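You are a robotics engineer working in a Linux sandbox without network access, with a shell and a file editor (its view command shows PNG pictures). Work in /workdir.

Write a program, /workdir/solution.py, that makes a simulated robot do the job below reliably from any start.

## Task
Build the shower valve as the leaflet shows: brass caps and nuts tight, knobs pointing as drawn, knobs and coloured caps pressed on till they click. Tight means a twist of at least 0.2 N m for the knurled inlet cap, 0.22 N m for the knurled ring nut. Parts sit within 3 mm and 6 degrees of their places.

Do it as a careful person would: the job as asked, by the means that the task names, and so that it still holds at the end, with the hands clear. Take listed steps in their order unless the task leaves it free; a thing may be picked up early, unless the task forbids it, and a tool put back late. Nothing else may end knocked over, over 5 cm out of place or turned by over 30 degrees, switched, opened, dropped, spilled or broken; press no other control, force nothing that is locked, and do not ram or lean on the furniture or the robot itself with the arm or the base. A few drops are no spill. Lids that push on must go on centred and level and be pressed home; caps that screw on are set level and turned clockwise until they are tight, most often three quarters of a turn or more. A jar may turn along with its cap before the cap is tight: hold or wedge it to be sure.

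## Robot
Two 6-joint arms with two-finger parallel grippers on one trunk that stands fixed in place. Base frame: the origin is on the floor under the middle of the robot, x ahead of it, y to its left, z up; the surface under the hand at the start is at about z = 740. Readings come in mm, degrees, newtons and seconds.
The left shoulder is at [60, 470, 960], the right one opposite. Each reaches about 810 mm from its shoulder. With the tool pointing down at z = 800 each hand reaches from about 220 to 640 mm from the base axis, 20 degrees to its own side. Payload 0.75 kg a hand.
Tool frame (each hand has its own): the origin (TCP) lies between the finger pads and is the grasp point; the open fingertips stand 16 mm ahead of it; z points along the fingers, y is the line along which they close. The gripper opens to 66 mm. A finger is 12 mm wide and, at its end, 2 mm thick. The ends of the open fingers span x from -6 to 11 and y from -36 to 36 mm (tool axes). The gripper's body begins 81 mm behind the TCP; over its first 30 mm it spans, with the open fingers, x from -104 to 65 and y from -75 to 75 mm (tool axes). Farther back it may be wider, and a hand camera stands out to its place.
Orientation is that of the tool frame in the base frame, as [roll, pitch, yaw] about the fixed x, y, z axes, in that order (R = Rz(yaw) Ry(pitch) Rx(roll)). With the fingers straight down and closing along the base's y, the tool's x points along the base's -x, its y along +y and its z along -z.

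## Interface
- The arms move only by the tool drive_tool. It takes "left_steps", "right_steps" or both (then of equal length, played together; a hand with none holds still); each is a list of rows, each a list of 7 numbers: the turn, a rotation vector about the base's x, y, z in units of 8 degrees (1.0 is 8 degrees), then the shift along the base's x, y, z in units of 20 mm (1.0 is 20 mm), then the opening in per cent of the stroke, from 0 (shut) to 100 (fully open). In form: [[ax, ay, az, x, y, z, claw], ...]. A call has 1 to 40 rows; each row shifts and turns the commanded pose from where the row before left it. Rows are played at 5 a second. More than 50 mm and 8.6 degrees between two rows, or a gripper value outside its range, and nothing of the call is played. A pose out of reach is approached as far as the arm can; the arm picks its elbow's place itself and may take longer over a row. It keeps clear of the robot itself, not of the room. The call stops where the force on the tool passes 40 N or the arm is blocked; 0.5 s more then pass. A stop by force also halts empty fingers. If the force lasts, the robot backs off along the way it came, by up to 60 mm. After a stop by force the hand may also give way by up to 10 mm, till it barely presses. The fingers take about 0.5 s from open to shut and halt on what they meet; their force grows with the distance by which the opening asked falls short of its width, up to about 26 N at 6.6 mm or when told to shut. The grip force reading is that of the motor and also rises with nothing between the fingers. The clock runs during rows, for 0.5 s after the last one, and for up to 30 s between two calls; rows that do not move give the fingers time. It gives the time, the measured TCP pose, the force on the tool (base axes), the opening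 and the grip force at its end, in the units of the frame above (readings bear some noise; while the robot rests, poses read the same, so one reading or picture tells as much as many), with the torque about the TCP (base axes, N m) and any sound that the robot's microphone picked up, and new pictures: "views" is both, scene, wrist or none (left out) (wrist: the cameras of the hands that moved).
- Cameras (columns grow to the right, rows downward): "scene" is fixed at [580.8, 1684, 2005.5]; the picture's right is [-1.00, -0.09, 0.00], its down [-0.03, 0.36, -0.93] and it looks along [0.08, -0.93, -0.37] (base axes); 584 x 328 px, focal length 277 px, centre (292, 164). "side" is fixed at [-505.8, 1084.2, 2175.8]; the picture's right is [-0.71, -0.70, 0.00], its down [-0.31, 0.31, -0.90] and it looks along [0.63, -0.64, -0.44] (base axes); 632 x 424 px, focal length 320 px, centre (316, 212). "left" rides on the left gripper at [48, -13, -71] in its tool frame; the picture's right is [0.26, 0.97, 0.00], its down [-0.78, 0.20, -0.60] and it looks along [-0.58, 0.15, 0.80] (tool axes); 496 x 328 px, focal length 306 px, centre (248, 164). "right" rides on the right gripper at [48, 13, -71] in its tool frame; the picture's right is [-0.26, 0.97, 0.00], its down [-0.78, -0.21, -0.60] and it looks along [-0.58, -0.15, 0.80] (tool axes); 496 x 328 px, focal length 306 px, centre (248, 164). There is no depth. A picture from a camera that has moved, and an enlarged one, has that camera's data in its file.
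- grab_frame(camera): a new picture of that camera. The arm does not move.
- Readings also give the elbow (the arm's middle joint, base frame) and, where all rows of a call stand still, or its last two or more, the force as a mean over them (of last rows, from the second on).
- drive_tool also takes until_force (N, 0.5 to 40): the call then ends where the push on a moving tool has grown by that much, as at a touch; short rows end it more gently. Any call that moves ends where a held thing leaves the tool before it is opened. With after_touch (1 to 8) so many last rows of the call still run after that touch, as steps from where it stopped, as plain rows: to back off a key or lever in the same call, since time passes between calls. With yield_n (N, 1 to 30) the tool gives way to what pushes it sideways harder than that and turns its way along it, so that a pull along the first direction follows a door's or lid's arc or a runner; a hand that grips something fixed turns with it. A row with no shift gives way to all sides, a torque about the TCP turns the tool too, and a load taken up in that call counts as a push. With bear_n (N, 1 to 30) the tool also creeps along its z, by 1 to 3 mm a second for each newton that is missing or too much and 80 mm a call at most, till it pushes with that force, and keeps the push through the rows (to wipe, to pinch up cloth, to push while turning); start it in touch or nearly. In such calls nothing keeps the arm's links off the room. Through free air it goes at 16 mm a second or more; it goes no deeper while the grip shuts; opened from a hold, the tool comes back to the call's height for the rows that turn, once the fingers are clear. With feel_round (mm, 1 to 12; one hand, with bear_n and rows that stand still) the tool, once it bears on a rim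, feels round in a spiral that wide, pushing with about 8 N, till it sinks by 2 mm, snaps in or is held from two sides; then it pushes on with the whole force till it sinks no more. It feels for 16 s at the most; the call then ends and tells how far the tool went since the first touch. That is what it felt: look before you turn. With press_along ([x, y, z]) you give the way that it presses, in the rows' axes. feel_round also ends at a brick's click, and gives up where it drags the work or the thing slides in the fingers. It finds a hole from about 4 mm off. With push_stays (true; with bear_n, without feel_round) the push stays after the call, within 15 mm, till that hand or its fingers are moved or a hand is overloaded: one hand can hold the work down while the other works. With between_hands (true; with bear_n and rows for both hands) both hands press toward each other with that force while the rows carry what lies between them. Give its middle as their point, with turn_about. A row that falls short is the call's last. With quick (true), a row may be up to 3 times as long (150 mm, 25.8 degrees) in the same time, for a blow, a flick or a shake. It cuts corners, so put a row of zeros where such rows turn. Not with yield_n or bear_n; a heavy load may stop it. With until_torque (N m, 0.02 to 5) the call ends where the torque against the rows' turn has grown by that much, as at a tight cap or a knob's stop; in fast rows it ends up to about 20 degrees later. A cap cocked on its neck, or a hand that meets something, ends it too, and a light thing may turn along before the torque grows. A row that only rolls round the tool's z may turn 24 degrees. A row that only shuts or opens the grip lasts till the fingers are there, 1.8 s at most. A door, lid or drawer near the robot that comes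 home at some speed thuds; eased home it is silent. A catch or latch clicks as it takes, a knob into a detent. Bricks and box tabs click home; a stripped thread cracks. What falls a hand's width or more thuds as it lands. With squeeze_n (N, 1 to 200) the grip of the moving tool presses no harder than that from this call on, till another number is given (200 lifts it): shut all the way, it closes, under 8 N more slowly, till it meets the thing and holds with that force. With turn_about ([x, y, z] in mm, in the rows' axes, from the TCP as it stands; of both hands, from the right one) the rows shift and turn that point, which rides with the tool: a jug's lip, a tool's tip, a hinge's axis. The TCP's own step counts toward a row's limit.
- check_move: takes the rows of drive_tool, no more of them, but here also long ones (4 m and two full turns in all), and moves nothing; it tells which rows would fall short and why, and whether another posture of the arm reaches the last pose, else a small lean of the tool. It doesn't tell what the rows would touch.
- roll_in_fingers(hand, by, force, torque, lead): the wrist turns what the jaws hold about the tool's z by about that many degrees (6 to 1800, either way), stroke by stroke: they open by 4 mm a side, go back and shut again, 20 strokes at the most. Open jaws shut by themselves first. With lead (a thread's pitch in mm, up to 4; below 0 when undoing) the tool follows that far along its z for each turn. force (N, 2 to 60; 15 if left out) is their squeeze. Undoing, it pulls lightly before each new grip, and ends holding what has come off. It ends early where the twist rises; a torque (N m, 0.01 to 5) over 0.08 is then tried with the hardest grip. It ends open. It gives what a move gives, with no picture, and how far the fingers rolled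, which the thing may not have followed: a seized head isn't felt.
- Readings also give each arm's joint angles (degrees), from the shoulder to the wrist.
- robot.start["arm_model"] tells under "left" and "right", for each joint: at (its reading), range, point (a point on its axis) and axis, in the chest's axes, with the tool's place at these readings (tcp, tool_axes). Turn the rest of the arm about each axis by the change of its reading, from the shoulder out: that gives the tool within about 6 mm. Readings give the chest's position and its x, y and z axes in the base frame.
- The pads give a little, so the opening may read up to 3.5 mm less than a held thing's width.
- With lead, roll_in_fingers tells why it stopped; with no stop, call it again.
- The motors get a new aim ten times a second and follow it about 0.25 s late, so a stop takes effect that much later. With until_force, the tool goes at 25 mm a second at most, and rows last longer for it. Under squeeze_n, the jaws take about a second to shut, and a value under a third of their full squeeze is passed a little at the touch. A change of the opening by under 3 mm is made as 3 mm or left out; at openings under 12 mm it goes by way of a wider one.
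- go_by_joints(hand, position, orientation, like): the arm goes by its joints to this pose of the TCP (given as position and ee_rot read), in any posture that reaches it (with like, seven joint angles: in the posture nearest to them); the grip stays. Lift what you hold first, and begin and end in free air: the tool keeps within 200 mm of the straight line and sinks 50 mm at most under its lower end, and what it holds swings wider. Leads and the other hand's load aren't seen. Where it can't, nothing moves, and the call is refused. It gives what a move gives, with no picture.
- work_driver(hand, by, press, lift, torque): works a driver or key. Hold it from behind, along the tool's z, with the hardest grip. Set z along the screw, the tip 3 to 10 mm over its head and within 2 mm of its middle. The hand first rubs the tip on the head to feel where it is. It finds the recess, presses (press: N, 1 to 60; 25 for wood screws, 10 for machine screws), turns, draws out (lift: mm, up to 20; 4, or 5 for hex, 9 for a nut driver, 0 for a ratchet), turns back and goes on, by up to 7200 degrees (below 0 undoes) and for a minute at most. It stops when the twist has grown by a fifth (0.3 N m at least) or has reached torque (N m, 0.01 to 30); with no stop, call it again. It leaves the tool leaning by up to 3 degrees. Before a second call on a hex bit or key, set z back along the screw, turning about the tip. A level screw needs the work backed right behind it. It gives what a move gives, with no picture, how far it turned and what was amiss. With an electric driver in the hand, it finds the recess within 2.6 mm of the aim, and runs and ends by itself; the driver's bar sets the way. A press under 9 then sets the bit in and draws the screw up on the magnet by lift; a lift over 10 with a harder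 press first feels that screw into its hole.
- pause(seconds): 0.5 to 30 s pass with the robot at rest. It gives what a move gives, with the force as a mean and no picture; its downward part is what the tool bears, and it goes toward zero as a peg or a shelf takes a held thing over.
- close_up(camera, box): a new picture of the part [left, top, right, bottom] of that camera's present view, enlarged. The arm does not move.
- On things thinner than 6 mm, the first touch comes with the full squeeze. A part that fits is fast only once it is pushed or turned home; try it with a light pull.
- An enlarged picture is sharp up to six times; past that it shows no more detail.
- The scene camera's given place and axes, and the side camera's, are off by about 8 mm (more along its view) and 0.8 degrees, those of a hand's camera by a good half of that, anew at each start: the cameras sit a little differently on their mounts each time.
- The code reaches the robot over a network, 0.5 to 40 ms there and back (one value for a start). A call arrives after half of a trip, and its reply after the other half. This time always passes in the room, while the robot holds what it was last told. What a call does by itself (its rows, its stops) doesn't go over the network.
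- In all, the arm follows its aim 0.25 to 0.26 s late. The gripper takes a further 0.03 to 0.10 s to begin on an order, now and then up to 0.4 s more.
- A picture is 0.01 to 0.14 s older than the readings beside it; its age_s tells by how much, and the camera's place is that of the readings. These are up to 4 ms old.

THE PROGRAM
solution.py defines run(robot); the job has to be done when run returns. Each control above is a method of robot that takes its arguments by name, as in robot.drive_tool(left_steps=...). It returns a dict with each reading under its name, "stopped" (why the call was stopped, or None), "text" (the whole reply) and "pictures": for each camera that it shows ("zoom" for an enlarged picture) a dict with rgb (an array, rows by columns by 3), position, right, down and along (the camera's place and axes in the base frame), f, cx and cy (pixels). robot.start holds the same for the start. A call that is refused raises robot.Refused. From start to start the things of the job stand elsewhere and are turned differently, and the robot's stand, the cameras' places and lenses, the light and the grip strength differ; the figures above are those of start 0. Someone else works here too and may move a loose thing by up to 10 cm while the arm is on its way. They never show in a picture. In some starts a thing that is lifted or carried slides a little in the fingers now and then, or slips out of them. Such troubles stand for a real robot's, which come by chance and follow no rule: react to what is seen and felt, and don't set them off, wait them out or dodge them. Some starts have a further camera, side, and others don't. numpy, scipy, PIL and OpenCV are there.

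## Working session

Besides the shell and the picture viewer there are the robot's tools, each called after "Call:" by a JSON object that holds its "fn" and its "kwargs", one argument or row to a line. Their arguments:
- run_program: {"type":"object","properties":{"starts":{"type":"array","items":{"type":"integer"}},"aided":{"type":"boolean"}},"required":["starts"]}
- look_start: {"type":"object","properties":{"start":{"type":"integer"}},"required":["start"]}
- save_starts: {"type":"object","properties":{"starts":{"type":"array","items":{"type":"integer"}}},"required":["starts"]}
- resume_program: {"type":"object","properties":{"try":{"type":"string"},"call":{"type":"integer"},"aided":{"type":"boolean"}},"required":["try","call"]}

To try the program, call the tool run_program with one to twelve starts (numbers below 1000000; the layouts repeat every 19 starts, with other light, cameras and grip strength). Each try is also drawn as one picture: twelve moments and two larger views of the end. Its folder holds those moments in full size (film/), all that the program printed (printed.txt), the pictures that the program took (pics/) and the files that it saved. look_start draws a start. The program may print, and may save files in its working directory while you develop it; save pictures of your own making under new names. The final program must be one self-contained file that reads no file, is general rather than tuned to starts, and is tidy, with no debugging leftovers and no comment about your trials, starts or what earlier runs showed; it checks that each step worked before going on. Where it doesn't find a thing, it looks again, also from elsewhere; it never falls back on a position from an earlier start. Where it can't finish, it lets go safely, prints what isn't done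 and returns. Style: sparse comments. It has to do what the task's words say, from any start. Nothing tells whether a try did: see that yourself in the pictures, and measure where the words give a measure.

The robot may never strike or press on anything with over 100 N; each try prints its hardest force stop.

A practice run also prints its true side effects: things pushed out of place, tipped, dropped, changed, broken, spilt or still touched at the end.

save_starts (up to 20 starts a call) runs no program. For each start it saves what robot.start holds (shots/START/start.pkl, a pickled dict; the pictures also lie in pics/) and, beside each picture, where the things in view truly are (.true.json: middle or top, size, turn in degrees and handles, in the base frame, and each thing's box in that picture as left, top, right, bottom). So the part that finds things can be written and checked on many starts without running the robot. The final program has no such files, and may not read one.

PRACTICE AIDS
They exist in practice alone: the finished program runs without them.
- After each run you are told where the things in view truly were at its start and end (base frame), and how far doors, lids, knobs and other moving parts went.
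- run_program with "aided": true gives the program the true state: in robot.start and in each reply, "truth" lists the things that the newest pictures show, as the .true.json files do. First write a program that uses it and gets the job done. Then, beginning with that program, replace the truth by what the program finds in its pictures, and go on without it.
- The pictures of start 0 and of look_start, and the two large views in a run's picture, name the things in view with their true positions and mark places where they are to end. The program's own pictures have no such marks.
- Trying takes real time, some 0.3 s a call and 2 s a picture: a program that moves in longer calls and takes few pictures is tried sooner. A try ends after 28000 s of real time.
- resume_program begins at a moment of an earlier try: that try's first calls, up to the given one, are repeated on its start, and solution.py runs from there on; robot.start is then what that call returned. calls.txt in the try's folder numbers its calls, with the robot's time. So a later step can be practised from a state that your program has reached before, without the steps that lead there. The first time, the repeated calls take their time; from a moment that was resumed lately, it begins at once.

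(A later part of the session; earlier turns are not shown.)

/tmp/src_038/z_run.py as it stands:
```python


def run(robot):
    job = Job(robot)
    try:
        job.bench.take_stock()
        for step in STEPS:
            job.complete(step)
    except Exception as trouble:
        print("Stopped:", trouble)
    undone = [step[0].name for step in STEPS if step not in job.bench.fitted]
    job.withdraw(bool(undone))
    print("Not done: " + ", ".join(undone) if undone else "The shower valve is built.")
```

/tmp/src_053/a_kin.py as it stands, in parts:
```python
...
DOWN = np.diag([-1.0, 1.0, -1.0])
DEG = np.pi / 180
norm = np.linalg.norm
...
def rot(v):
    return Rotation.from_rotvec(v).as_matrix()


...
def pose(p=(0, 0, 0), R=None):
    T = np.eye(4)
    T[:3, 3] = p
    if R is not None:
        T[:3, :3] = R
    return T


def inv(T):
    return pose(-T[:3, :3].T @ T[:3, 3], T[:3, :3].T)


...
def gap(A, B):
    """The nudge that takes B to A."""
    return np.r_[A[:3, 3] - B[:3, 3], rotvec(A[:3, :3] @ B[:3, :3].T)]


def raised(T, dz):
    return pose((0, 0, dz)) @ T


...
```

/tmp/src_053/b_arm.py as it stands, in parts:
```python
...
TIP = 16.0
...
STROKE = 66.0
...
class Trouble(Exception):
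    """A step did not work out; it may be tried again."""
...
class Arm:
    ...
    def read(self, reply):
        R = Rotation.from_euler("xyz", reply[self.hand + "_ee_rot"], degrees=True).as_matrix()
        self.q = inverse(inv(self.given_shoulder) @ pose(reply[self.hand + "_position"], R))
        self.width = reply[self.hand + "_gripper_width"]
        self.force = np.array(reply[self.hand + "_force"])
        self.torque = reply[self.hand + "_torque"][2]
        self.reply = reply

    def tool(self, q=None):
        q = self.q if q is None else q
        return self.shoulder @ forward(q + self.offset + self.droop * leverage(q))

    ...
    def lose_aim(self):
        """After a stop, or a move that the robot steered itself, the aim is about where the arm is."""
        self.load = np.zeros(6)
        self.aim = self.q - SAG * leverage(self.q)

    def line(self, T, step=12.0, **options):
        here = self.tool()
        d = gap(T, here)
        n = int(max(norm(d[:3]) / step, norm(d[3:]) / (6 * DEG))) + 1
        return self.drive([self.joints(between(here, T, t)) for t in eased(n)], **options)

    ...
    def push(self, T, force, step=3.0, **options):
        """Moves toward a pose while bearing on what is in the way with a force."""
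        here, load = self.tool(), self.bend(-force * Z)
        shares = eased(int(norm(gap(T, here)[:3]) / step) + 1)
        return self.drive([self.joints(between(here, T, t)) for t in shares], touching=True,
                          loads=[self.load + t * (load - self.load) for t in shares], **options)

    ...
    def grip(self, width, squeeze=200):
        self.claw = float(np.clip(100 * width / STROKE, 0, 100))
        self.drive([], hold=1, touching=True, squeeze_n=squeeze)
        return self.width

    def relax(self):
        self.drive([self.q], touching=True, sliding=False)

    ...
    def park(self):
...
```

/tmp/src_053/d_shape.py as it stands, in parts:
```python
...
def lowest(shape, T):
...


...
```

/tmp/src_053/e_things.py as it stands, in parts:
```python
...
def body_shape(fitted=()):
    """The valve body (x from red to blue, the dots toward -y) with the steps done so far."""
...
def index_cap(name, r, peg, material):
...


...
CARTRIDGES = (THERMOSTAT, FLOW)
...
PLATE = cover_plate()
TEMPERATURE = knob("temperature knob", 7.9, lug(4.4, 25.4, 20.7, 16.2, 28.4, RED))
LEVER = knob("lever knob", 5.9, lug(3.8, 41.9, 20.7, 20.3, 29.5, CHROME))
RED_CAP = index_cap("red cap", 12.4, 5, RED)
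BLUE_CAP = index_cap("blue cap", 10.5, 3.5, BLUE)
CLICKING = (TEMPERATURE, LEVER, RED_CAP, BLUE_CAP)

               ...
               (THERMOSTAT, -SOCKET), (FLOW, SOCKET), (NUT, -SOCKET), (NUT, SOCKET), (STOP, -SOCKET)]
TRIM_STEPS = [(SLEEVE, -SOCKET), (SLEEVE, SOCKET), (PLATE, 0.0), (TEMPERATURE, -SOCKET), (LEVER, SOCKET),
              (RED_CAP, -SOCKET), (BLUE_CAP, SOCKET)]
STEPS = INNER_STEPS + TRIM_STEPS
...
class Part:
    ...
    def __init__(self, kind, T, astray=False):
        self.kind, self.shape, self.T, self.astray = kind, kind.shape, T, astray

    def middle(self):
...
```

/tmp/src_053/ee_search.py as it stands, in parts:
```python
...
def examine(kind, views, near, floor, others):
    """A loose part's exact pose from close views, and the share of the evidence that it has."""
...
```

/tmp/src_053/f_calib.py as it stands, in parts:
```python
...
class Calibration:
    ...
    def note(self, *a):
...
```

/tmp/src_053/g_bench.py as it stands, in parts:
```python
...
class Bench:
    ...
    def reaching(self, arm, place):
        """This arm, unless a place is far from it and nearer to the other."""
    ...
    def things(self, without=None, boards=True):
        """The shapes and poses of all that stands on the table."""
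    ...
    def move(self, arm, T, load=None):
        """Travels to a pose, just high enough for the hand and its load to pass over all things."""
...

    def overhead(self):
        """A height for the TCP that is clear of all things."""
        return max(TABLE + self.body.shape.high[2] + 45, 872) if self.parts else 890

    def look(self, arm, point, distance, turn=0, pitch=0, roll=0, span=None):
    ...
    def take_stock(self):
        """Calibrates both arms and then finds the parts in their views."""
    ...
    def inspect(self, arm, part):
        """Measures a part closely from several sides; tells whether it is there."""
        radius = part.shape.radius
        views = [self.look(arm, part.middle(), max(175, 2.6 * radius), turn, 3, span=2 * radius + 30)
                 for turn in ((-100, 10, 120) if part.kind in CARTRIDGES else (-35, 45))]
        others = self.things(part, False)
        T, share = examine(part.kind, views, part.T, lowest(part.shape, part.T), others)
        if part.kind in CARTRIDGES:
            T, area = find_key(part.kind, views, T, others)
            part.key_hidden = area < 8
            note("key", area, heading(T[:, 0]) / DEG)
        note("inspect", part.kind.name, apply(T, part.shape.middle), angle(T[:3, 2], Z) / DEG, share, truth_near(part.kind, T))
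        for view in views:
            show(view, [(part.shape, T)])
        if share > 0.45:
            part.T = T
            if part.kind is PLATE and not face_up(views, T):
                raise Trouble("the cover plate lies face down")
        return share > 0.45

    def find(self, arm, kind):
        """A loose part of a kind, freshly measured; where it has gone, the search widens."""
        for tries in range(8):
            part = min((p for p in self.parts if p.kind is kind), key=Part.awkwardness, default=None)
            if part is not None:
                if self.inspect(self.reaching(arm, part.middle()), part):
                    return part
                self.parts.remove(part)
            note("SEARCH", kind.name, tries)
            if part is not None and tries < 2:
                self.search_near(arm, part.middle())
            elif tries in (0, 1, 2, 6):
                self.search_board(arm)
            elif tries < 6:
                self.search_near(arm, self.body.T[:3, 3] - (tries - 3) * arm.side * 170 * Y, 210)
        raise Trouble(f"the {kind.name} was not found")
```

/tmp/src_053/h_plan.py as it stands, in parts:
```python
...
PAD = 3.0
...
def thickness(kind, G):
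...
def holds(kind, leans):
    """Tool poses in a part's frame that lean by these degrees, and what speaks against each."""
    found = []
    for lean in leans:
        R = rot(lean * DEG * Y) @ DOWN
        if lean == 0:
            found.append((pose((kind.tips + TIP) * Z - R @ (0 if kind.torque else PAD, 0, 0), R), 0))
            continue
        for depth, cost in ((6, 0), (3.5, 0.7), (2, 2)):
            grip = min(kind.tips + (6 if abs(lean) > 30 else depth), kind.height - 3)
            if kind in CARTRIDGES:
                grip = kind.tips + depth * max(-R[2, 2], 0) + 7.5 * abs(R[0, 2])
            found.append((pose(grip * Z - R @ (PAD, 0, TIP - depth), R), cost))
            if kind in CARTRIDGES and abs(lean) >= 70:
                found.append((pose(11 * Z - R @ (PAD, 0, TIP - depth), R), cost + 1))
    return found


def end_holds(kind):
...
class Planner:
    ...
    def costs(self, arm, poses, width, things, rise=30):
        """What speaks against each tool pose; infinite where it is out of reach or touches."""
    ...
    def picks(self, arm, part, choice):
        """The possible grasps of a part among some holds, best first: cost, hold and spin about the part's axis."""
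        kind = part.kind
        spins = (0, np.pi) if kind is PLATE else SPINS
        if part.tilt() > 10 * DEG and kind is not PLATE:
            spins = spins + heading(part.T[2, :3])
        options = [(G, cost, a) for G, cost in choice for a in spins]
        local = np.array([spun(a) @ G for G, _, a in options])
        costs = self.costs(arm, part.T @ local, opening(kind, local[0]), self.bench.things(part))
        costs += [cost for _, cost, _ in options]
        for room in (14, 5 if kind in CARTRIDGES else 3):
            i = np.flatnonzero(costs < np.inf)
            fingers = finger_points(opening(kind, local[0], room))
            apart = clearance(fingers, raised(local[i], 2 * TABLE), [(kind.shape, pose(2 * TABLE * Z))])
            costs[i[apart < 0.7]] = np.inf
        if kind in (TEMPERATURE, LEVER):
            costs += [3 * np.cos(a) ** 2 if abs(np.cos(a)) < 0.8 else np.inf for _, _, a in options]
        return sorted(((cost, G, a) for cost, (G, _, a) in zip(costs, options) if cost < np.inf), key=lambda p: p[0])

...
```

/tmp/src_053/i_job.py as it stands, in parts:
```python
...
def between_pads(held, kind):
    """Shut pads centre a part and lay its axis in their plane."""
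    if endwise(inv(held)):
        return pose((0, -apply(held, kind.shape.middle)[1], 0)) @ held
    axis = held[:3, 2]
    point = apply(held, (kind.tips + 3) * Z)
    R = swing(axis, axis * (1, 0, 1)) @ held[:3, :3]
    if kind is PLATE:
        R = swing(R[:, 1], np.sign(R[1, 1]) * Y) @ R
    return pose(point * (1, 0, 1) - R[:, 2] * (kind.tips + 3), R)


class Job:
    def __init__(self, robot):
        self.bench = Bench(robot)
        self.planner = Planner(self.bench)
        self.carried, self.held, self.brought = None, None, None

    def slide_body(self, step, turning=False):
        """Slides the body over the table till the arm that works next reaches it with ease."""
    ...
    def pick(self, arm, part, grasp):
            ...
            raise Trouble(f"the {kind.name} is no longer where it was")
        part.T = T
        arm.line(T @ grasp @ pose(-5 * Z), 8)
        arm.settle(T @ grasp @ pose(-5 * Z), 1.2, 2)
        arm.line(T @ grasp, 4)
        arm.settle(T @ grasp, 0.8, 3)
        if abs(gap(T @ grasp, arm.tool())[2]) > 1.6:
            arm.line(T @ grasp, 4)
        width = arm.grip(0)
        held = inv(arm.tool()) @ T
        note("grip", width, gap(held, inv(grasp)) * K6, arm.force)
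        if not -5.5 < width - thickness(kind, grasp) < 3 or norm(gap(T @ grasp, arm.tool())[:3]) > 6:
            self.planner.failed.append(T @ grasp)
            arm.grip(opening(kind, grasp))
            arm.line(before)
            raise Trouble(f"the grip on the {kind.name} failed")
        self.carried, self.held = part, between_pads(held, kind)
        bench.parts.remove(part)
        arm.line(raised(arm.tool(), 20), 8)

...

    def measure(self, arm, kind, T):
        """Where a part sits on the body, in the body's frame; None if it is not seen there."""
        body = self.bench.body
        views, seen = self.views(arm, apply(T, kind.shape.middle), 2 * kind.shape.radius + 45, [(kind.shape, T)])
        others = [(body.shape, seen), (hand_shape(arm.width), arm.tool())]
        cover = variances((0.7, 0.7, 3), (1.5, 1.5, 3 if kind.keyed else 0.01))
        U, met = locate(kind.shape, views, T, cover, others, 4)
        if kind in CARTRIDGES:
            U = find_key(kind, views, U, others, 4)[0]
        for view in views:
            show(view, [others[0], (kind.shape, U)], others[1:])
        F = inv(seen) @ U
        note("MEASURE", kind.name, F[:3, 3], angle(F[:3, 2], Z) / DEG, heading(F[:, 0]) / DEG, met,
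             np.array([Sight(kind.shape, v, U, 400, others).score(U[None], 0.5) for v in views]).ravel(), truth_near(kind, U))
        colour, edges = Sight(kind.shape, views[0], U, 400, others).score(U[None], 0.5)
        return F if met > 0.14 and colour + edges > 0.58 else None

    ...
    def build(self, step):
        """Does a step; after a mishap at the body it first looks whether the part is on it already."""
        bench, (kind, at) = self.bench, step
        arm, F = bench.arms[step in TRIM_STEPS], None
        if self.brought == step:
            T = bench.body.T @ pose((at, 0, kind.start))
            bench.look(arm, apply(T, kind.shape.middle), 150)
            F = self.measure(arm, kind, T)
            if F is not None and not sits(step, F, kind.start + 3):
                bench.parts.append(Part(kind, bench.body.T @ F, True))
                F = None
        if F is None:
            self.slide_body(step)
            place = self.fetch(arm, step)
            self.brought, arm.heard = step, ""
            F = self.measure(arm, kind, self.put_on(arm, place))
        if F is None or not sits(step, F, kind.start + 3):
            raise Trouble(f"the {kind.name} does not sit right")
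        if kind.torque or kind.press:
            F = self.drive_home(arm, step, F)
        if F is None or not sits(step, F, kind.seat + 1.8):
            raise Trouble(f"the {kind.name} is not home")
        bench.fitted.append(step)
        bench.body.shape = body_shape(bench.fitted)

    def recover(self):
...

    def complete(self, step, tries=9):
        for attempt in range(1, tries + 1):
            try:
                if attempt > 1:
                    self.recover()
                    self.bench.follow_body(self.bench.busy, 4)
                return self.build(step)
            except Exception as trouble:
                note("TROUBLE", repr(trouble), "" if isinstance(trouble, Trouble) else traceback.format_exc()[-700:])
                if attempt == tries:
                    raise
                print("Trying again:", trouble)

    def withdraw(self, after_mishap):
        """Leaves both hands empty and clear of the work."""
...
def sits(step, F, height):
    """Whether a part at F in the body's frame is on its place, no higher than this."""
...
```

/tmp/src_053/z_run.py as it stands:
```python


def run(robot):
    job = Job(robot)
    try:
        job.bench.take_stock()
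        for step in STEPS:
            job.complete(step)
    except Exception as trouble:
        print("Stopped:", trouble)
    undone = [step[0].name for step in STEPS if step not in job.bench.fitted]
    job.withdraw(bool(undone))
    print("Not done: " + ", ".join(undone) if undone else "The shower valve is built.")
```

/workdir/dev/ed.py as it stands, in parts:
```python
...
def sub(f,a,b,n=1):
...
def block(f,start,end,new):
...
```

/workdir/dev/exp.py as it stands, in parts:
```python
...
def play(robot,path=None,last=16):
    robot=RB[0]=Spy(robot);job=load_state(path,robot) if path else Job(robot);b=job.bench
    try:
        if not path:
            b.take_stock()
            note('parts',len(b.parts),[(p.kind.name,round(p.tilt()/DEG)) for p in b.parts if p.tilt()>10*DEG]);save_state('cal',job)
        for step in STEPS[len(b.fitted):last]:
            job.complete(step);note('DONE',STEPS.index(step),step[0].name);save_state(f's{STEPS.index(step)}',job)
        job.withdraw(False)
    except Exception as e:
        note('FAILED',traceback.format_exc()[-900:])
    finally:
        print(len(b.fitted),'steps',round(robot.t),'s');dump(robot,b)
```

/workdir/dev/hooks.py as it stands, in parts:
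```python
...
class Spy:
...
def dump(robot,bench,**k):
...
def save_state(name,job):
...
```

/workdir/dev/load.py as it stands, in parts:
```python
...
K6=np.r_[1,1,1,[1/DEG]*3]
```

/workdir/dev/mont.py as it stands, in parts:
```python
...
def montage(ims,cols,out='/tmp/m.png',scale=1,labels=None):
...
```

```bash
cd /workdir/dev; cat > t_two.py <<'E'
import numpy as np
SEED, N, DZ, FIRST = 9, 420, 1.5, 59.3
def run(robot):
    rng = np.random.default_rng(SEED)
    r = robot.drive_tool(right_steps=[[0, 0, 0, 0, 0, DZ / 80, 100.0]] * 4)
    home = np.array(robot.start['right_position']) + (0, 0, DZ); spin = np.zeros(3); out = []
    for i in range(N):
        goal = home + rng.uniform(-1, 1, 3) * (2, 1.5, 0)
        to = rng.uniform(-0.5, 0.5, 3) * (1, 1, 2)
        for k in range(25):
            d = 0.35 * (goal - r['right_position'])
            r = robot.drive_tool(right_steps=[[*map(float, (to - spin) / 8), *map(float, d / 20), 100.0]])
            spin = to
            if 765.5 < r['right_position'][2] < 774:
                break
        a = robot.drive_tool(right_steps=[[0, 0, 0, 0, 0, 0, FIRST / 0.66]], squeeze_n=200)
        if a['stopped'] or a.get('heard') or not 59 < a['right_gripper_width'] < 60.6:
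            print(i, 'first', a['stopped'], a.get('heard'), a['right_gripper_width'], a['right_force'])
        r = robot.drive_tool(right_steps=[[0, 0, 0, 0, 0, 0, 0.0]], squeeze_n=200)
        out.append([*r['right_position'], r['right_force'][2], r['right_gripper_width'], a['right_gripper_width'], a['right_finger_force']])
        if r['stopped'] or r['right_gripper_width'] < 55:
            print(i, r['stopped'], r.get('heard'), out[-2:], r['right_ee_rot'])
            break
        r = robot.drive_tool(right_steps=[[0, 0, 0, 0, 0, 0, 100.0]])
    print(len(out), np.round(np.percentile(out, (0, 5, 50, 95, 100), axis=0), 1).tolist(), r['right_ee_rot'])
    print('shift', np.round(np.percentile(np.abs(np.diff(np.array(out)[:, 0])), (25, 50, 75)), 1))
E
cp t_two.py ../solution.py
```

```text
(no output)
```

Call:
{"fn": "resume_program", "kwargs": {
  "try": "038_start193",
  "call": 823
}}

```text
start 193: the program ran to its end; ended at 2378 s after 1370 calls; force stops 1, the hardest at 40 N; side effects: none; picture: runs/060_start193/film.png
truly, at the start (base frame, mm): shower valve body middle [480.0, 37.0, 770.0], turned -82.0 degrees; check valve insert middle [593.0, 301.0, 760.0], turned 95.0 degrees; chrome sleeve middle [415.0, -397.0, 770.0], turned -163.0 degrees; check valve insert middle [476.0, 372.0, 760.0], turned 26.0 degrees; chrome sleeve middle [600.0, -171.0, 767.0], turned 7.0 degrees; thermostat cartridge middle [427.0, 355.0, 780.0], turned -95.0 degrees; flow cartridge middle [533.0, 292.0, 780.0], turned -101.0 degrees; stop ring middle [342.0, 371.0, 752.0], turned -164.0 degrees; cover plate middle [558.0, -302.0, 760.0], turned -95.0 degrees; knurled inlet cap middle [577.0, 231.0, 760.0], turned -166.0 degrees;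 knurled inlet cap middle [422.0, 203.0, 760.0], turned 145.0 degrees; knurled ring nut middle [395.0, 295.0, 756.0], turned 27.0 degrees; knurled ring nut middle [495.0, 453.0, 755.0], turned -101.0 degrees; temperature knob middle [476.0, -229.0, 764.0], turned -124.0 degrees; lever knob middle [362.0, -291.0, 764.0], turned -16.0 degrees; index cap middle [336.0, -174.0, 749.0], turned 107.0 degrees
truly, at the end (base frame, mm): shower valve body middle [425.0, -80.0, 770.0], turned -12.0 degrees; chrome sleeve middle [387.0, -77.0, 797.0], turned -133.0 degrees; chrome sleeve middle [462.0, -92.0, 797.0], turned 14.0 degrees; thermostat cartridge middle [388.0, -76.0, 807.0], turned -12.0 degrees; flow cartridge middle [462.0, -92.0, 807.0], turned -12.0 degrees; stop ring middle [387.0, -76.0, 823.0], turned -105.0 degrees; cover plate middle [580.0, -271.0, 757.0], turned -85.0 degrees; knurled inlet cap middle [524.0, -105.0, 782.0], turned -133.0 degrees; knurled inlet cap middle [325.0, -63.0, 782.0], turned -133.0 degrees; temperature knob middle [475.0, -229.0, 764.0], turned -124.0 degrees; lever knob middle [361.0, -291.0, 764.0], turned -16.0 degrees; valve trim board middle [467.0, -294.0, 748.0], turned -95.0 degrees; yellow plug middle [674.0, -317.0, 754.0], turned -90.0 degrees; yellow plug middle [674.0, -359.0, 754.0], turned -90.0 degrees; red plug middle [674.0, -443.0, 754.0], turned -90.0 degrees; cable board middle [765.0, -380.0, 744.0], turned -90.0 degrees
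337 first None None 58.9 [1.9, 1.4, 1.0]
337 stopped in row 1 (right hand): the force on the tool passed its limit at 40 N (the readings are from after the stop); the commanded pose is now the measured one None [[558.8, -299.9, 772.2, 0.1, 58.9, 59.9, 2.7], [560.7, -299.4, 773.9, -0.5, 51.4, 58.9, 0.0]] [177.6, -0.2, 87.2]
338 [[555.2, -304.1, 765.0, -2.0, 51.4, 58.9, 0.0], [556.6, -303.0, 766.4, -0.6, 58.8, 59.5, 1.5], [558.5, -301.6, 769.1, 0.4, 58.8, 59.6, 2.0], [560.6, -300.1, 772.2, 5.3, 59.1, 59.6, 2.7], [561.7, -299.1, 775.0, 9.0, 59.2, 60.1, 3.5]] [177.6, -0.2, 87.2]
shift [0.4 0.9 1.6]
```

```bash
cd /workdir/dev; cp /tmp/tidy_053.py ../solution.py
for d in ../runs/03[36]_*; do grep -A3 "pre cover plate" $d/log.txt | grep " grip " | cut -c1-90; done; cat ed.py; cat src/f_calib.py | head -60; grep -h "STATE s10\|STATE s11" ../runs/036_*/log.txt; grep -h "MEASURE cover" ../runs/036_*/log.txt | cut -c1-150
```

```text
[1163 t1594] grip 58.9 [-1.03 -1.06 -0.67  0.43 -0.18 -0.1 ] [ 2.   0.8 -0.3]
[1082 t1413] grip 58.7 [-0.76 -0.02 -1.5  -0.32 -0.04 -0.38] [1.5 0.4 2.9]
[1746 t2370] grip 58.8 [ 0.2   0.51 -0.52 -0.14 -0.03 -0.02] [ 0.3 -1.   1.9]
[1219 t1564] grip 58.8 [-0.44 -1.43 -0.91  0.47  0.16  0.11] [-1.6  0.5  2.7]
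[986 t1347] grip 58.9 [-0.39  0.56 -0.84 -0.05  0.22  0.07] [0.2 0.6 0.7]
[894 t1267] grip 58.6 [-0.7  -1.4   0.49  0.32 -0.26 -0.05] [3.  1.8 3.1]
[945 t1328] grip 58.8 [-0.72 -0.23 -0.82  0.21  0.2  -0.11] [-1.6 -0.5  5.6]
[1039 t1372] grip 58.8 [ 0.48  0.85 -0.7  -0.6   0.   -0.24] [-0.8  0.3  3.2]
[883 t1214] grip 58.7 [ 0.23 -0.26 -1.15  0.28 -0.4  -0.1 ] [-5.1 -2.8  1. ]
[957 t1328] grip 58.7 [ 0.27  0.24  0.02  0.06  0.06 -0.03] [-1.8  1.3  8.1]
[824 t1178] grip 58.6 [-0.07  0.67  0.28 -0.21  0.05  0.12] [0.9 0.4 5.9]
[1028 t1418] grip 58.8 [ 0.27 -0.53 -1.39  0.15  0.34 -0.11] [0.9 0.2 2.9]
[1050 t1455] grip 58.8 [ 0.95 -0.93 -0.27  0.07 -0.01  0.06] [1.3 0.2 3.8]
[1061 t1497] grip 58.8 [-0.61 -0.11 -2.14  0.13 -0.11  0.11] [-0.6 -0.9  3. ]
[943 t1328] grip 58.5 [ 0.   -0.61 -1.17  0.06  0.04 -0.06] [ 0.1 -0.2  2.3]
[1064 t1473] grip 58.8 [ 0.78  1.29 -0.98  0.02  0.07  0.15] [0.5 0.9 4.4]
import os
os.chdir('/workdir/dev/src')
def sub(f,a,b,n=1):
    s=open(f).read();assert a in s,(f,a);open(f,'w').write(s.replace(a,b,n))
def block(f,start,end,new):
    s=open(f).read();a=s.index(start);b=s.index(end,a+1) if end else len(s);open(f,'w').write(s[:a]+new+s[b:])

# ------------------------------------------------------------- calibration


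class Mark:
    """A flat-standing thing of known shape (the body or a board) that the arms are calibrated on."""

    def __init__(self, shape, T, doubt=(40, 40, 8 * DEG)):
        self.shape, self.doubt = shape, np.array(doubt)
        self.first = np.array([T[0, 3], T[1, 3], heading(T[:, 0])])
        self.T = T


class Calibration:
    """Finds joint offsets, camera mounts, shoulder places and the marks' places together."""

    DOUBT = np.r_[[2.5 * DEG] * 6, [0.3 * DEG] * 3, [5.0] * 3, [0.5 * DEG] * 3, [3.0] * 3, [0.25 * DEG] * 3]

    def __init__(self, arms):
        self.arms, self.marks, self.sightings = arms, [], []
        self.doubt = np.tile(self.DOUBT, 2)
        self.x = np.zeros(len(self.doubt))
        self.cover = np.eye(len(self.x))

    def add(self, mark):
        self.marks.append(mark)
        self.doubt, self.x = np.r_[self.doubt, mark.doubt], np.r_[self.x, 0, 0, 0]
        self.cover = np.pad(self.cover, (0, 3)) + np.diag(np.r_[np.zeros(len(self.cover)), 1, 1, 1])
        self.use(self.x)
        return mark

    def use(self, x):
        x = x * self.doubt
        for arm, v in zip(self.arms, x[:42].reshape(2, 21)):
            arm.offset, arm.droop = v[:6], np.array([0, v[6], v[7], 0, v[8], 0])
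            arm.mount = nudge(arm.given_mount, v[9:15])
            arm.shoulder = nudge(arm.given_shoulder, v[15:])
        for mark, v in zip(self.marks, x[42:].reshape(-1, 3)):
            v = mark.first + v
            mark.T = pose((v[0], v[1], TABLE), axis_turn(2, v[2]))

    @staticmethod
    def seen(arm, q, mark):
        """Where a mark should be in the camera's frame; without a mark, the fingers."""
        return inv(arm.mount) if mark is None else inv(arm.tool(q) @ arm.mount) @ mark.T

    def slopes(self, arm, q, mark, camera):
        """The mark's pose as a camera would have it, and how that varies with the unknowns."""
        T = camera @ self.seen(arm, q, mark)
        first = 21 * self.arms.index(arm)
        which = list(range(first, first + 21))
        if mark is not None:
            which += [42 + 3 * self.marks.index(mark) + k for k in range(3)]
        J = np.zeros((6, len(self.x)))
        for k in which:
            self.use(self.x + 1e-3 * (np.arange(len(self.x)) == k))
            J[:, k] = 1e3 * gap(camera @ self.seen(arm, q, mark), T)
        self.use(self.x)
        return T, J

[1028 t1351] STATE s10 call 1028
[1058 t1397] STATE s11 call 1058
[871 t1195] STATE s10 call 871
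[903 t1237] STATE s11 call 903
[947 t1308] STATE s10 call 947
[976 t1355] STATE s11 call 976
[814 t1162] STATE s10 call 814
[843 t1200] STATE s11 call 843
[1017 t1399] STATE s10 call 1017
[1069 t1480] STATE s11 call 1069
[1050 t1477] STATE s10 call 1050
[1080 t1519] STATE s11 call 1080
[933 t1313] STATE s10 call 933
[962 t1354] STATE s11 call 962
[1054 t1451] STATE s10 call 1054
[1082 t1495] STATE s11 call 1082
[1058 t1397] MEASURE cover plate [-0.76 -0.74 48.04] 0.29 -0.28 0.49 [ 0.45  0.37 -0.11  0.61] [(332, -71, 792, -6.0, 0, 788.0)]
[903 t1237] MEASURE cover plate [ 0.42 -1.92 47.72] 1.1 0.21 0.49 [0.41 0.36 0.18 0.58] [(370, 30, 792, 166.0, 0, 788.0)]
[976 t1355] MEASURE cover plate [ 1.26 -0.76 47.18] 1.54 0.07 0.49 [0.38 0.42 0.2  0.52] [(308, -55, 792, -74.0, 0, 788.0)]
[843 t1200] MEASURE cover plate [-1.04 -1.62 47.63] 0.13 -0.42 0.55 [ 0.36  0.36 -0.19  0.67] [(413, -68, 792, -22.0, 0, 788.0)]
[1039 t1433] MEASURE cover plate [-0.03  0.25 50.01] 0.48 -0.12 0.13 [-0.37  0.15 -0.71 -0.07] []
[1069 t1480] MEASURE cover plate [-0.22  0.61 47.61] 0.32 -0.63 0.43 [0.47 0.39 0.37 0.43] [(317, -76, 792, 81.0, 0, 788.0)]
[1080 t1519] MEASURE cover plate [ 0.92  0.86 47.33] 0.02 -0.14 0.49 [0.41 0.41 0.06 0.69] [(398, -51, 792, -179.0, 0, 788.0)]
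[962 t1354] MEASURE cover plate [-0.89 -0.13 48.13] 0.69 0.13 0.51 [0.47 0.41 0.04 0.49] [(367, -128, 792, 26.0, 0, 788.0)]
[1082 t1495] MEASURE cover plate [ 0.92 -0.4  47.56] 0.37 0.66 0.52 [0.43 0.41 0.04 0.66] [(328, -81, 792, -170.0, 0, 788.0)]
```

```bash
cd /workdir/dev; python - <<'E'
exec(open('/workdir/dev/ed.py').read())
sub('b_arm.py','''        self.force = np.array(reply[self.hand + "_force"])
''','''        self.squeeze = reply[self.hand + "_finger_force"]
        self.force = np.array(reply[self.hand + "_force"])
''')
sub('e_things.py','''RED_CAP = index_cap(''','''KNOBS = (TEMPERATURE, LEVER)
RED_CAP = index_cap(''')
sub('e_things.py','CLICKING = (TEMPERATURE, LEVER, RED_CAP, BLUE_CAP)','CLICKING = (*KNOBS, RED_CAP, BLUE_CAP)')
sub('e_things.py','''        self.kind, self.shape, self.T, self.astray = kind, kind.shape, T, astray
''','''        self.kind, self.T, self.astray = kind, T, astray

    @property
    def shape(self):
        return self.kind.shape
''')
sub('e_things.py','(PLATE, 0.0), (TEMPERATURE','PLATE_STEP, (TEMPERATURE')
sub('e_things.py','TRIM_STEPS = [','PLATE_STEP = (PLATE, 0.0)\nTRIM_STEPS = [')
sub('h_plan.py','if kind in (TEMPERATURE, LEVER):','if kind in KNOBS:')
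sub('h_plan.py','''                found.append((pose(11 * Z - R @ (PAD, 0, TIP - depth), R), cost + 1))
    return found''','''                found.append((pose(11 * Z - R @ (PAD, 0, TIP - depth), R), cost + 1))
    if kind is PLATE:
        found += [(raised(G, 7), cost + 4) for G, cost in found]
    return found''')
block('g_bench.py','''        T, share = examine(part.kind, views, part.T''','''        if part.kind in CARTRIDGES:
            T, area''','''        fits = {kind: examine(kind, views, part.T, lowest(part.shape, part.T), others)
                for kind in (KNOBS if part.kind in KNOBS else [part.kind])}
        kind, (T, share) = max(fits.items(), key=lambda fit: fit[1][1])
        if kind is not part.kind and share > 0.45:
            for knob in self.parts:
                knob.kind = dict(zip(KNOBS, KNOBS[::-1])).get(knob.kind, knob.kind)
''')
sub('g_bench.py','"""Measures a part closely from several sides; tells whether it is there."""','"""Measures a part closely, and puts mixed-up knobs right; tells whether it is there."""')
sub('g_bench.py','''                if self.inspect(self.reaching(arm, part.middle()), part):
                    return part
                self.parts.remove(part)
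''','''                if not self.inspect(self.reaching(arm, part.middle()), part):
                    self.parts.remove(part)
                elif part.kind is kind:
                    return part
                else:
                    continue
''')
sub('g_bench.py','''    def overhead(self):''','''    def record(self, steps):
        """Takes these steps as the ones that are done."""
        self.fitted, self.body.shape = steps, body_shape(steps)

    def overhead(self):''')
sub('i_job.py','''        bench.fitted.append(step)
        bench.body.shape = body_shape(bench.fitted)
''','''        bench.record(bench.fitted + [step])

    def press_plate(self):
        """Presses the cover plate down with a fingertip on each of its long sides."""
        bench, width = self.bench, PLATE.width - 7
        self.slide_body(PLATE_STEP, True)
        turns = [rot(a * Z) @ rot(lean * DEG * Y) @ DOWN for a in (0, np.pi) for lean in range(-15, 16, 5)]
        poses = [bench.body.T @ pose((PLATE.seat + PLATE.height) * Z - R @ (PAD, 0, TIP), R) for R in turns]
        cost, arm, T = min(((cost, arm, T) for arm in bench.arms for cost, T in
                            zip(self.planner.costs(arm, poses, width, bench.things(), 75), poses)), key=lambda o: o[0])
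        if cost == np.inf:
            raise Trouble("the cover plate is out of reach")
        arm.claw = 100 * width / STROKE
        bench.move(arm, raised(T, 75))
        arm.line(raised(T, 28), 8)
        for force in (2, 2, 2, 2, 6, 10, 14, 14):
            arm.push(raised(T, max(arm.tool()[2, 3] - T[2, 3] - 7, -3)), force)
            note("plate", force, gap(arm.tool(), T)[:3], arm.force, arm.width)
        arm.relax()
        arm.line(raised(T, 75), 8)

    def review(self):
        """The cover plate only rests on its pins: sees that it has not ridden up on the sleeves."""
        bench, arm = self.bench, self.bench.arms[1]
        bench.record([step for step in STEPS if step != PLATE_STEP])
        T = bench.body.T @ pose(PLATE.seat * Z)
        bench.look(arm, T[:3, 3], 190)
        F = self.measure(arm, PLATE, T)
        if F is None or not sits(PLATE_STEP, F, PLATE.seat + 1.8):
            self.press_plate()
            raise Trouble("the cover plate was not down")
        bench.record(STEPS)
''')
block('i_job.py','''        width = arm.grip(0)
        held = inv(arm.tool()) @ T''','''            self.planner.failed.append''','''        if kind is PLATE:
            arm.grip(kind.width - 1.5)
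            note("touch", arm.width, arm.squeeze)
        # A plate that the light touch misses has tipped, and a squeeze would flip it.
        tipped = kind is PLATE and arm.width < kind.width - 1 and arm.squeeze < 1
        gripped = not tipped and -5.5 < arm.grip(0) - thickness(kind, grasp) < 3
        held = inv(arm.tool()) @ T
        note("grip", arm.width, gap(held, inv(grasp)) * K6, arm.force)
        if not gripped or norm(gap(T @ grasp, arm.tool())[:3]) > 6:
''')
E
cat > harness.py <<'E'
exec(open('/workdir/dev/exp.py').read())
def revive(robot,number,fitted):
    """A Job for a resumed run that has no saved state."""
    global BODY_SHAPE
    now=robot.start;robot=RB[0]=Spy(robot)
    robot.start=pickle.load(open(f'/workdir/shots/{number}/start.pkl','rb'))
    job=Job(robot);b=job.bench
    for a in b.arms:a.read(now);a.lose_aim()
    BODY_SHAPE=body_shape(fitted);b.fitted=list(fitted)
    for a in b.arms[::-1]:a.park()
    b.take_stock();save_state('cal',job)
    return robot,job
E
ls /workdir/shots | tr '\n' ' '; grep -n "def raised" -A4 src/a_kin.py
```

```text
0 1 10 11 12 13 14 15 16 17 18 2 3 4 5 6 7 8 9 67:def raised(T, dz):
68-    return pose((0, 0, dz)) @ T
69-
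70-
71-def spun(a):
```

Call:
{"fn": "save_starts", "kwargs": {
  "starts": [205,193]
}}

```text
shots/205: start.pkl, pics/000_scene.true.json, pics/000_right.true.json, pics/000_left.true.json
shots/193: start.pkl, pics/000_scene.true.json, pics/000_right.true.json, pics/000_left.true.json
```

```bash
cd /workdir/dev; python - <<'E'
exec(open('/workdir/dev/ed.py').read())
sub('i_job.py','''    def complete(self, step, tries=9):
''','''    def persist(self, tries, work, *arguments):
        """Does a piece of work, starting over after each mishap."""
''')
sub('i_job.py','return self.build(step)','return work(*arguments)')
sub('z_run.py','''            job.complete(step)
''','''            job.persist(9, job.build, step)
        job.persist(4, job.review)
''')
sub('../exp.py',"job.complete(step);","job.persist(9,job.build,step);")
sub('../exp.py',"        job.withdraw(False)","        if last==16:job.persist(4,job.review)\n        job.withdraw(False)")
E
cat > ../solution.py <<'E'
exec(open('/workdir/dev/harness.py').read())
def run(robot):
    robot,job=revive(robot,205,STEPS)
    try:
        job.persist(4,job.review)
        b=job.bench;T=b.body.T@pose(PLATE.seat*Z);b.record([s for s in STEPS if s!=PLATE_STEP])
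        for turn in (-60,-30,30,60):
            b.look(b.arms[1],T[:3,3],190,turn);job.measure(b.arms[1],PLATE,T)
        job.withdraw(False)
    except Exception:
        note('FAILED',traceback.format_exc()[-900:])
    dump(robot,job.bench)
E
python -c "
exec(open('load.py').read()); print(len(holds(PLATE,[0,5])))"
```

```text
8
```

Call:
{"fn": "resume_program", "kwargs": {
  "try": "053_start205",
  "call": 1243
}}

```text
start 205: the program ran to its end; ended at 1776 s after 90 calls; force stops 0; side effects: none; picture: runs/062_start205/film.png
truly, at the start (base frame, mm): shower valve body middle [497.0, -20.0, 770.0], turned -108.0 degrees; check valve insert middle [429.0, 349.0, 760.0], turned -68.0 degrees; chrome sleeve middle [461.0, -222.0, 768.0], turned 163.0 degrees; check valve insert middle [289.0, 380.0, 760.0], turned -124.0 degrees; chrome sleeve middle [441.0, -415.0, 770.0], turned -141.0 degrees; thermostat cartridge middle [320.0, 166.0, 780.0], turned 46.0 degrees; flow cartridge middle [522.0, 191.0, 780.0], turned -31.0 degrees; stop ring middle [553.0, 263.0, 753.0], turned 133.0 degrees; cover plate middle [522.0, -358.0, 760.0], turned -90.0 degrees; knurled inlet cap middle [384.0, 187.0, 760.0], turned 83.0 degrees; knurled inlet cap middle [349.0, 256.0, 760.0], turned -2.0 degrees; knurled ring nut middle [419.0, 403.0, 753.0], turned -139.0 degrees; knurled ring nut middle [442.0, 249.0, 756.0], turned 120.0 degrees; temperature knob middle [393.0, -226.0, 763.0], turned -12.0 degrees; lever knob middle [343.0, -357.0, 764.0], turned -90.0 degrees; index cap middle [408.0, -326.0, 755.0], turned 78.0 degrees
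truly, at the end (base frame, mm): shower valve body middle [380.0, -85.0, 770.0], turned 151.0 degrees; chrome sleeve middle [349.0, -63.0, 797.0], turned -178.0 degrees; chrome sleeve middle [416.0, -98.0, 797.0], turned -103.0 degrees; thermostat cartridge middle [415.0, -99.0, 807.0], turned 151.0 degrees; flow cartridge middle [349.0, -63.0, 807.0], turned 151.0 degrees; cover plate middle [382.0, -81.0, 809.0], turned 152.0 degrees; knurled inlet cap middle [293.0, -32.0, 782.0], turned 18.0 degrees; knurled inlet cap middle [472.0, -130.0, 782.0], turned -158.0 degrees; temperature knob middle [417.0, -97.0, 837.0], turned 151.0 degrees; lever knob middle [354.0, -54.0, 837.0], turned 151.0 degrees; index cap middle [415.0, -99.0, 853.0], turned 102.0 degrees; index cap middle [349.0, -63.0, 853.0], turned -28.0 degrees; valve trim board middle [432.0, -358.0, 748.0], turned -90.0 degrees; valve parts board middle [424.0, 268.0, 744.0], turned -87.0 degrees; red plug middle [624.0, -451.0, 754.0], turned -90.0 degrees; red plug middle [624.0, -493.0, 754.0], turned -90.0 degrees
```

```bash
cd /workdir/dev; cat ../runs/062_start205/printed.txt; grep -v " show " ../runs/062_start205/log.txt | cut -c1-170 | tail -40; python - <<'E'
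import cv2,glob,numpy as np
from mont import montage
fs=sorted(glob.glob('/workdir/runs/062_start205/show_*.jpg'))[-10:]
montage([cv2.imread(f)[...,::-1] for f in fs],4,scale=0.75,labels=[f[-7:-4] for f in fs])
E
```

```text
[67 t1744] STATE cal call 67
[72 t1755] body [ 0.28  0.01  0.16 -0.05 -0.02 -0.08] 0.35 [ 1.27 -0.24  0.78] 0.32
[72 t1755] MEASURE cover plate [-0.41  0.29 47.36] 0.42 -0.11 0.23 [ 0.32  0.37 -0.46  0.05] []
[76 t1758] body [-0.47  0.07  0.14 -0.04 -0.03 -0.03] 0.29 [1.81 0.06 0.81] 0.35
[76 t1758] MEASURE cover plate [-0.28 -0.46 55.52] 3.83 0.37 0.18 [ 0.38  0.19 -0.15  0.2 ] []
[80 t1762] body [ 0.31  0.15  0.4   0.02 -0.08 -0.07] 0.33 [ 1.44 -0.23  0.43] 0.36
[80 t1762] MEASURE cover plate [-0.1  -0.33 58.9 ] 1.68 3.55 0.15 [ 0.45  0.31 -0.2   0.04] []
[84 t1765] body [-0.27 -0.74  0.09  0.01  0.    0.41] 0.29 [2.09 0.09 0.6 ] 0.32
[84 t1765] MEASURE cover plate [-0.98 -0.84 54.2 ] 3.37 1.14 0.24 [ 0.57  0.3  -0.21  0.15] []
[88 t1768] body [-0.1   0.33  0.24 -0.04  0.02 -0.22] 0.3 [ 2.1  -0.2   0.56] 0.33
[88 t1768] MEASURE cover plate [-0.66 -0.17 59.43] 1.13 -1.15 0.23 [ 0.41  0.27 -0.16  0.1 ] []
```

View /tmp/m.png

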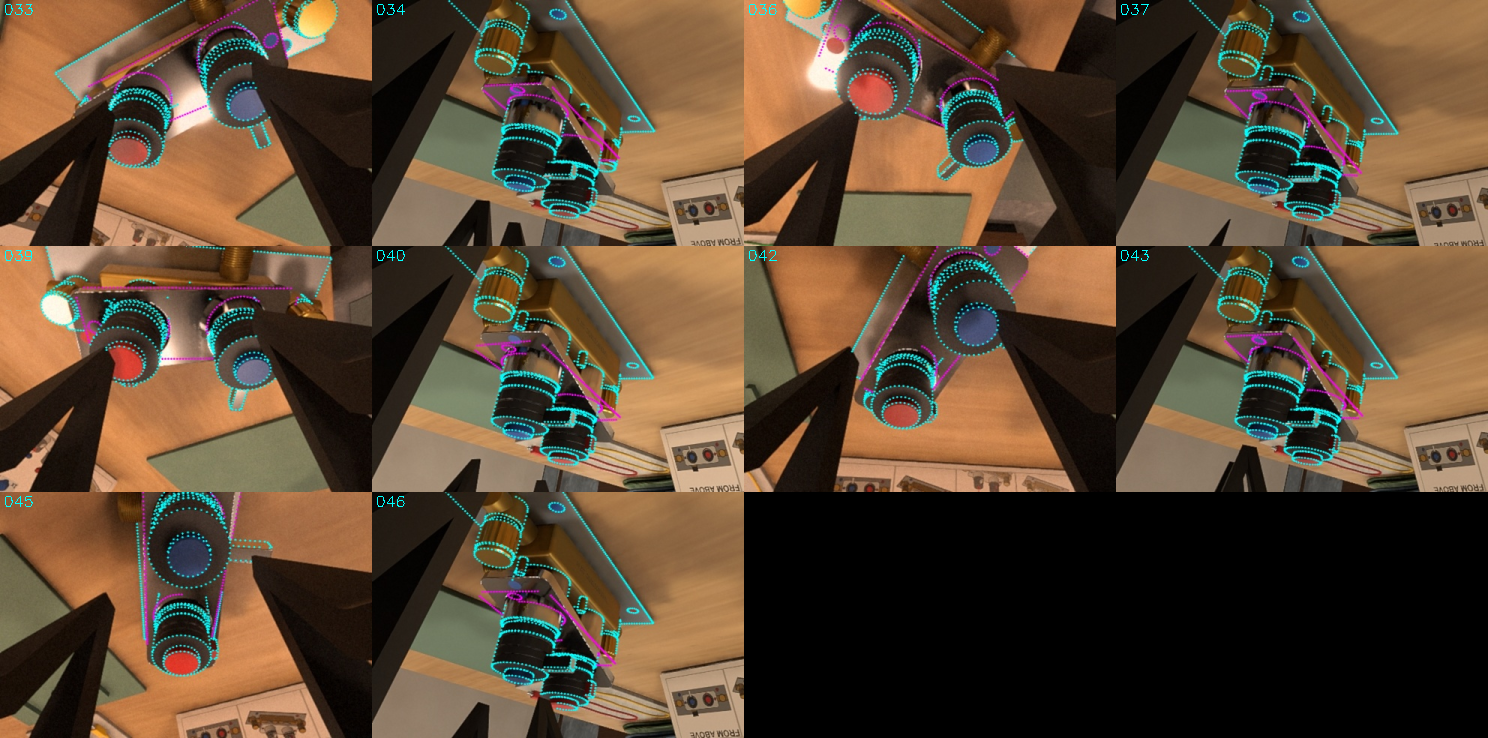

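```bash
cd /workdir/dev; python - <<'E'
exec(open('/workdir/dev/ed.py').read())
sub('i_job.py','def measure(self, arm, kind, T):','def measure(self, arm, kind, T, least=0.14):')
sub('i_job.py','return F if met > 0.14 and','return F if met > least and')
sub('i_job.py','''"""Presses the cover plate down with a fingertip on each of its long sides."""''','''"""Presses the cover plate with a fingertip on each of its long sides; tells whether it is down."""''')
sub('i_job.py','''        arm.relax()
        arm.line(raised(T, 75), 8)
''','''        down = arm.force[2] > 8 and arm.tool()[2, 3] < T[2, 3] + 2
        arm.relax()
        arm.line(raised(T, 75), 8)
        return down
''')
block('i_job.py','''        F = self.measure(arm, PLATE, T)
        if F is None or not sits(PLATE_STEP''','''        bench.record(STEPS)''','''        F = self.measure(arm, PLATE, T, 0.33)
        if not (F is not None and sits(PLATE_STEP, F, PLATE.seat + 1.8) or self.press_plate()):
            raise Trouble("the cover plate does not go down")
''')
E
grep -h "MEASURE cover" ../runs/0{26,33}_*/log.txt | cut -c1-120 | awk '{print $(NF-13),$(NF-12),$(NF-11),$(NF-10),$(NF-9),$(NF-8),$(NF-7)}' | head -0; grep -h "MEASURE cover" ../runs/0{26,33}_*/log.txt | sed 's/.*48\.\|.*4[79]\.//' | cut -c1-50
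```

```text
33] 0.31 -0.39 0.47 [0.39 0.33 0.02 0.67] [(395, -
99] 0.34 0.19 0.47 [0.46 0.55 0.36 0.55] [(363, -1
87] 0.11 0.26 0.46 [ 0.44  0.34 -0.14  0.59] [(370
  ] 0.2 -0.02 0.64 [ 0.34  0.38 -0.12  0.71] [(359
63] 0.25 0.19 0.47 [0.4  0.37 0.03 0.6 ] [(412, -7
55] 0.18 -0.68 0.5 [0.39 0.45 0.05 0.6 ] [(371, -1
39] 0.31 -0.31 0.43 [0.41 0.41 0.16 0.5 ] [(429, -
04] 0.07 0.22 0.59 [ 0.4   0.45 -0.09  0.64] [(314
11] 0.17 0.37 0.48 [ 0.47  0.49 -0.1   0.64] [(430
4 ] 0.05 0.38 0.53 [0.46 0.42 0.   0.7 ] [(331, -9
73] 0.19 0.1 0.46 [ 0.42  0.35 -0.06  0.6 ] [(342,
16] 0.24 -0.07 0.52 [ 0.4   0.33 -0.01  0.58] [(37
28] 0.44 -0.18 0.42 [ 0.43  0.37 -0.01  0.52] [(37
```

Call:
{"fn": "resume_program", "kwargs": {
  "try": "053_start205",
  "call": 1243
}}

```text
start 205: the program ran to its end; ended at 1870 s after 147 calls; force stops 0; side effects: none; picture: runs/063_start205/film.png
truly, at the start (base frame, mm): shower valve body middle [497.0, -20.0, 770.0], turned -108.0 degrees; check valve insert middle [429.0, 349.0, 760.0], turned -68.0 degrees; chrome sleeve middle [461.0, -222.0, 768.0], turned 163.0 degrees; check valve insert middle [289.0, 380.0, 760.0], turned -124.0 degrees; chrome sleeve middle [441.0, -415.0, 770.0], turned -141.0 degrees; thermostat cartridge middle [320.0, 166.0, 780.0], turned 46.0 degrees; flow cartridge middle [522.0, 191.0, 780.0], turned -31.0 degrees; stop ring middle [553.0, 263.0, 753.0], turned 133.0 degrees; cover plate middle [522.0, -358.0, 760.0], turned -90.0 degrees; knurled inlet cap middle [384.0, 187.0, 760.0], turned 83.0 degrees; knurled inlet cap middle [349.0, 256.0, 760.0], turned -2.0 degrees; knurled ring nut middle [419.0, 403.0, 753.0], turned -139.0 degrees; knurled ring nut middle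 [442.0, 249.0, 756.0], turned 120.0 degrees; temperature knob middle [393.0, -226.0, 763.0], turned -12.0 degrees; lever knob middle [343.0, -357.0, 764.0], turned -90.0 degrees; index cap middle [408.0, -326.0, 755.0], turned 78.0 degrees
truly, at the end (base frame, mm): shower valve body middle [380.0, -85.0, 770.0], turned 151.0 degrees; chrome sleeve middle [350.0, -63.0, 797.0], turned -178.0 degrees; chrome sleeve middle [416.0, -98.0, 798.0], turned -104.0 degrees; thermostat cartridge middle [416.0, -99.0, 807.0], turned 151.0 degrees; flow cartridge middle [349.0, -63.0, 807.0], turned 151.0 degrees; cover plate middle [383.0, -80.0, 807.0], turned 151.0 degrees; knurled inlet cap middle [293.0, -32.0, 782.0], turned 18.0 degrees; knurled inlet cap middle [472.0, -130.0, 782.0], turned -158.0 degrees; knurled ring nut middle [416.0, -99.0, 800.0], turned 69.0 degrees; temperature knob middle [417.0, -97.0, 837.0], turned 151.0 degrees; lever knob middle [354.0, -54.0, 837.0], turned 151.0 degrees; index cap middle [416.0, -99.0, 853.0], turned 102.0 degrees; index cap middle [349.0, -63.0, 853.0], turned -28.0 degrees; valve parts board middle [424.0, 268.0, 744.0], turned -87.0 degrees; valve trim board middle [432.0, -358.0, 748.0], turned -90.0 degrees; shower valve leaflet middle [749.0, -15.0, 873.0], turned -90.0 degrees
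Trying again: the cover plate does not go down
Trying again: the cover plate does not go down
Trying again: the cover plate does not go down
```

```bash
cd /workdir/dev; d=$(ls -d ../runs/06*_start205 | tail -1); cat $d/printed.txt; grep -v " show " $d/log.txt | cut -c1-170 | tail -30
```

```text
Trying again: the cover plate does not go down
Trying again: the cover plate does not go down
Trying again: the cover plate does not go down
[119 t1829] plate 2 [-0.05 -0.09 17.35] [-7.7 -6.8 15.5] 53.1
[120 t1830] plate 2 [ 0.05  0.01 17.35] [-4.2 -4.4 17.2] 53.1
[121 t1832] plate 6 [ 0.12 -0.06 17.16] [-3.7 -2.9 23.2] 53.1
[122 t1834] plate 10 [ 0.06 -0.03 17.11] [-4.4 -2.5 25.8] 53.1
[123 t1835] plate 14 [-0.05 -0.01 16.92] [-3.4 -2.4 27. ] 53.1
[124 t1836] plate 14 [-0.07  0.02 17.  ] [-6.8 -6.1 25.1] 53.1
[126 t1840] TROUBLE Trouble('the cover plate does not go down') 
[131 t1846] follow [-0.12  0.25  0.13 -0.09  0.04  0.11] 0.33
[135 t1848] body [-0.14 -0.58  0.27 -0.02  0.02 -0.11] 0.34 [2.33 0.28 0.26] 0.34
[135 t1848] MEASURE cover plate [ 0.17 -0.14 54.5 ] 3.51 -0.95 0.22 [ 0.22  0.33 -0.06  0.26] []
[135 t1848] effort 0.73 None
[138 t1856] plate 2 [-0.15 -1.48 17.74] [ 0.1 -0.2  4.1] 53.0
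[139 t1858] plate 2 [ 0.31 -0.05 17.3 ] [-5.  -4.7 13. ] 53.1
[140 t1860] plate 2 [ 0.22  0.59 17.42] [-4.9 -4.3 12.6] 53.1
[141 t1861] plate 2 [ 0.22  0.8  17.42] [-5.7 -4.5 13.2] 53.1
[142 t1862] plate 6 [ 0.4   0.91 17.11] [-4.2 -3.2 22.4] 53.1
[143 t1864] plate 10 [ 0.39  0.73 17.03] [-3.1 -0.1 23.1] 53.1
[144 t1866] plate 14 [ 0.31  0.74 16.95] [-4.4 -2.4 22.3] 53.1
[145 t1867] plate 14 [ 0.33  0.63 16.96] [-4.4 -1.2 20.7] 53.1
[147 t1870] TROUBLE Trouble('the cover plate does not go down') 
[147 t1870] FAILED Traceback (most recent call last):
  File "solution.py", line 5, in run
    job.persist(4,job.review)
    ~~~~~~~~~~~^^^^^^^^^^^^^^
  File "/workdir/dev/src/i_job.py", line 460, in persist
    return work(*arguments)
  File "/workdir/dev/src/i_job.py", line 435, in review
    raise Trouble("the cover plate does not go down")
<run_path>.Trouble: the cover plate does not go down
```

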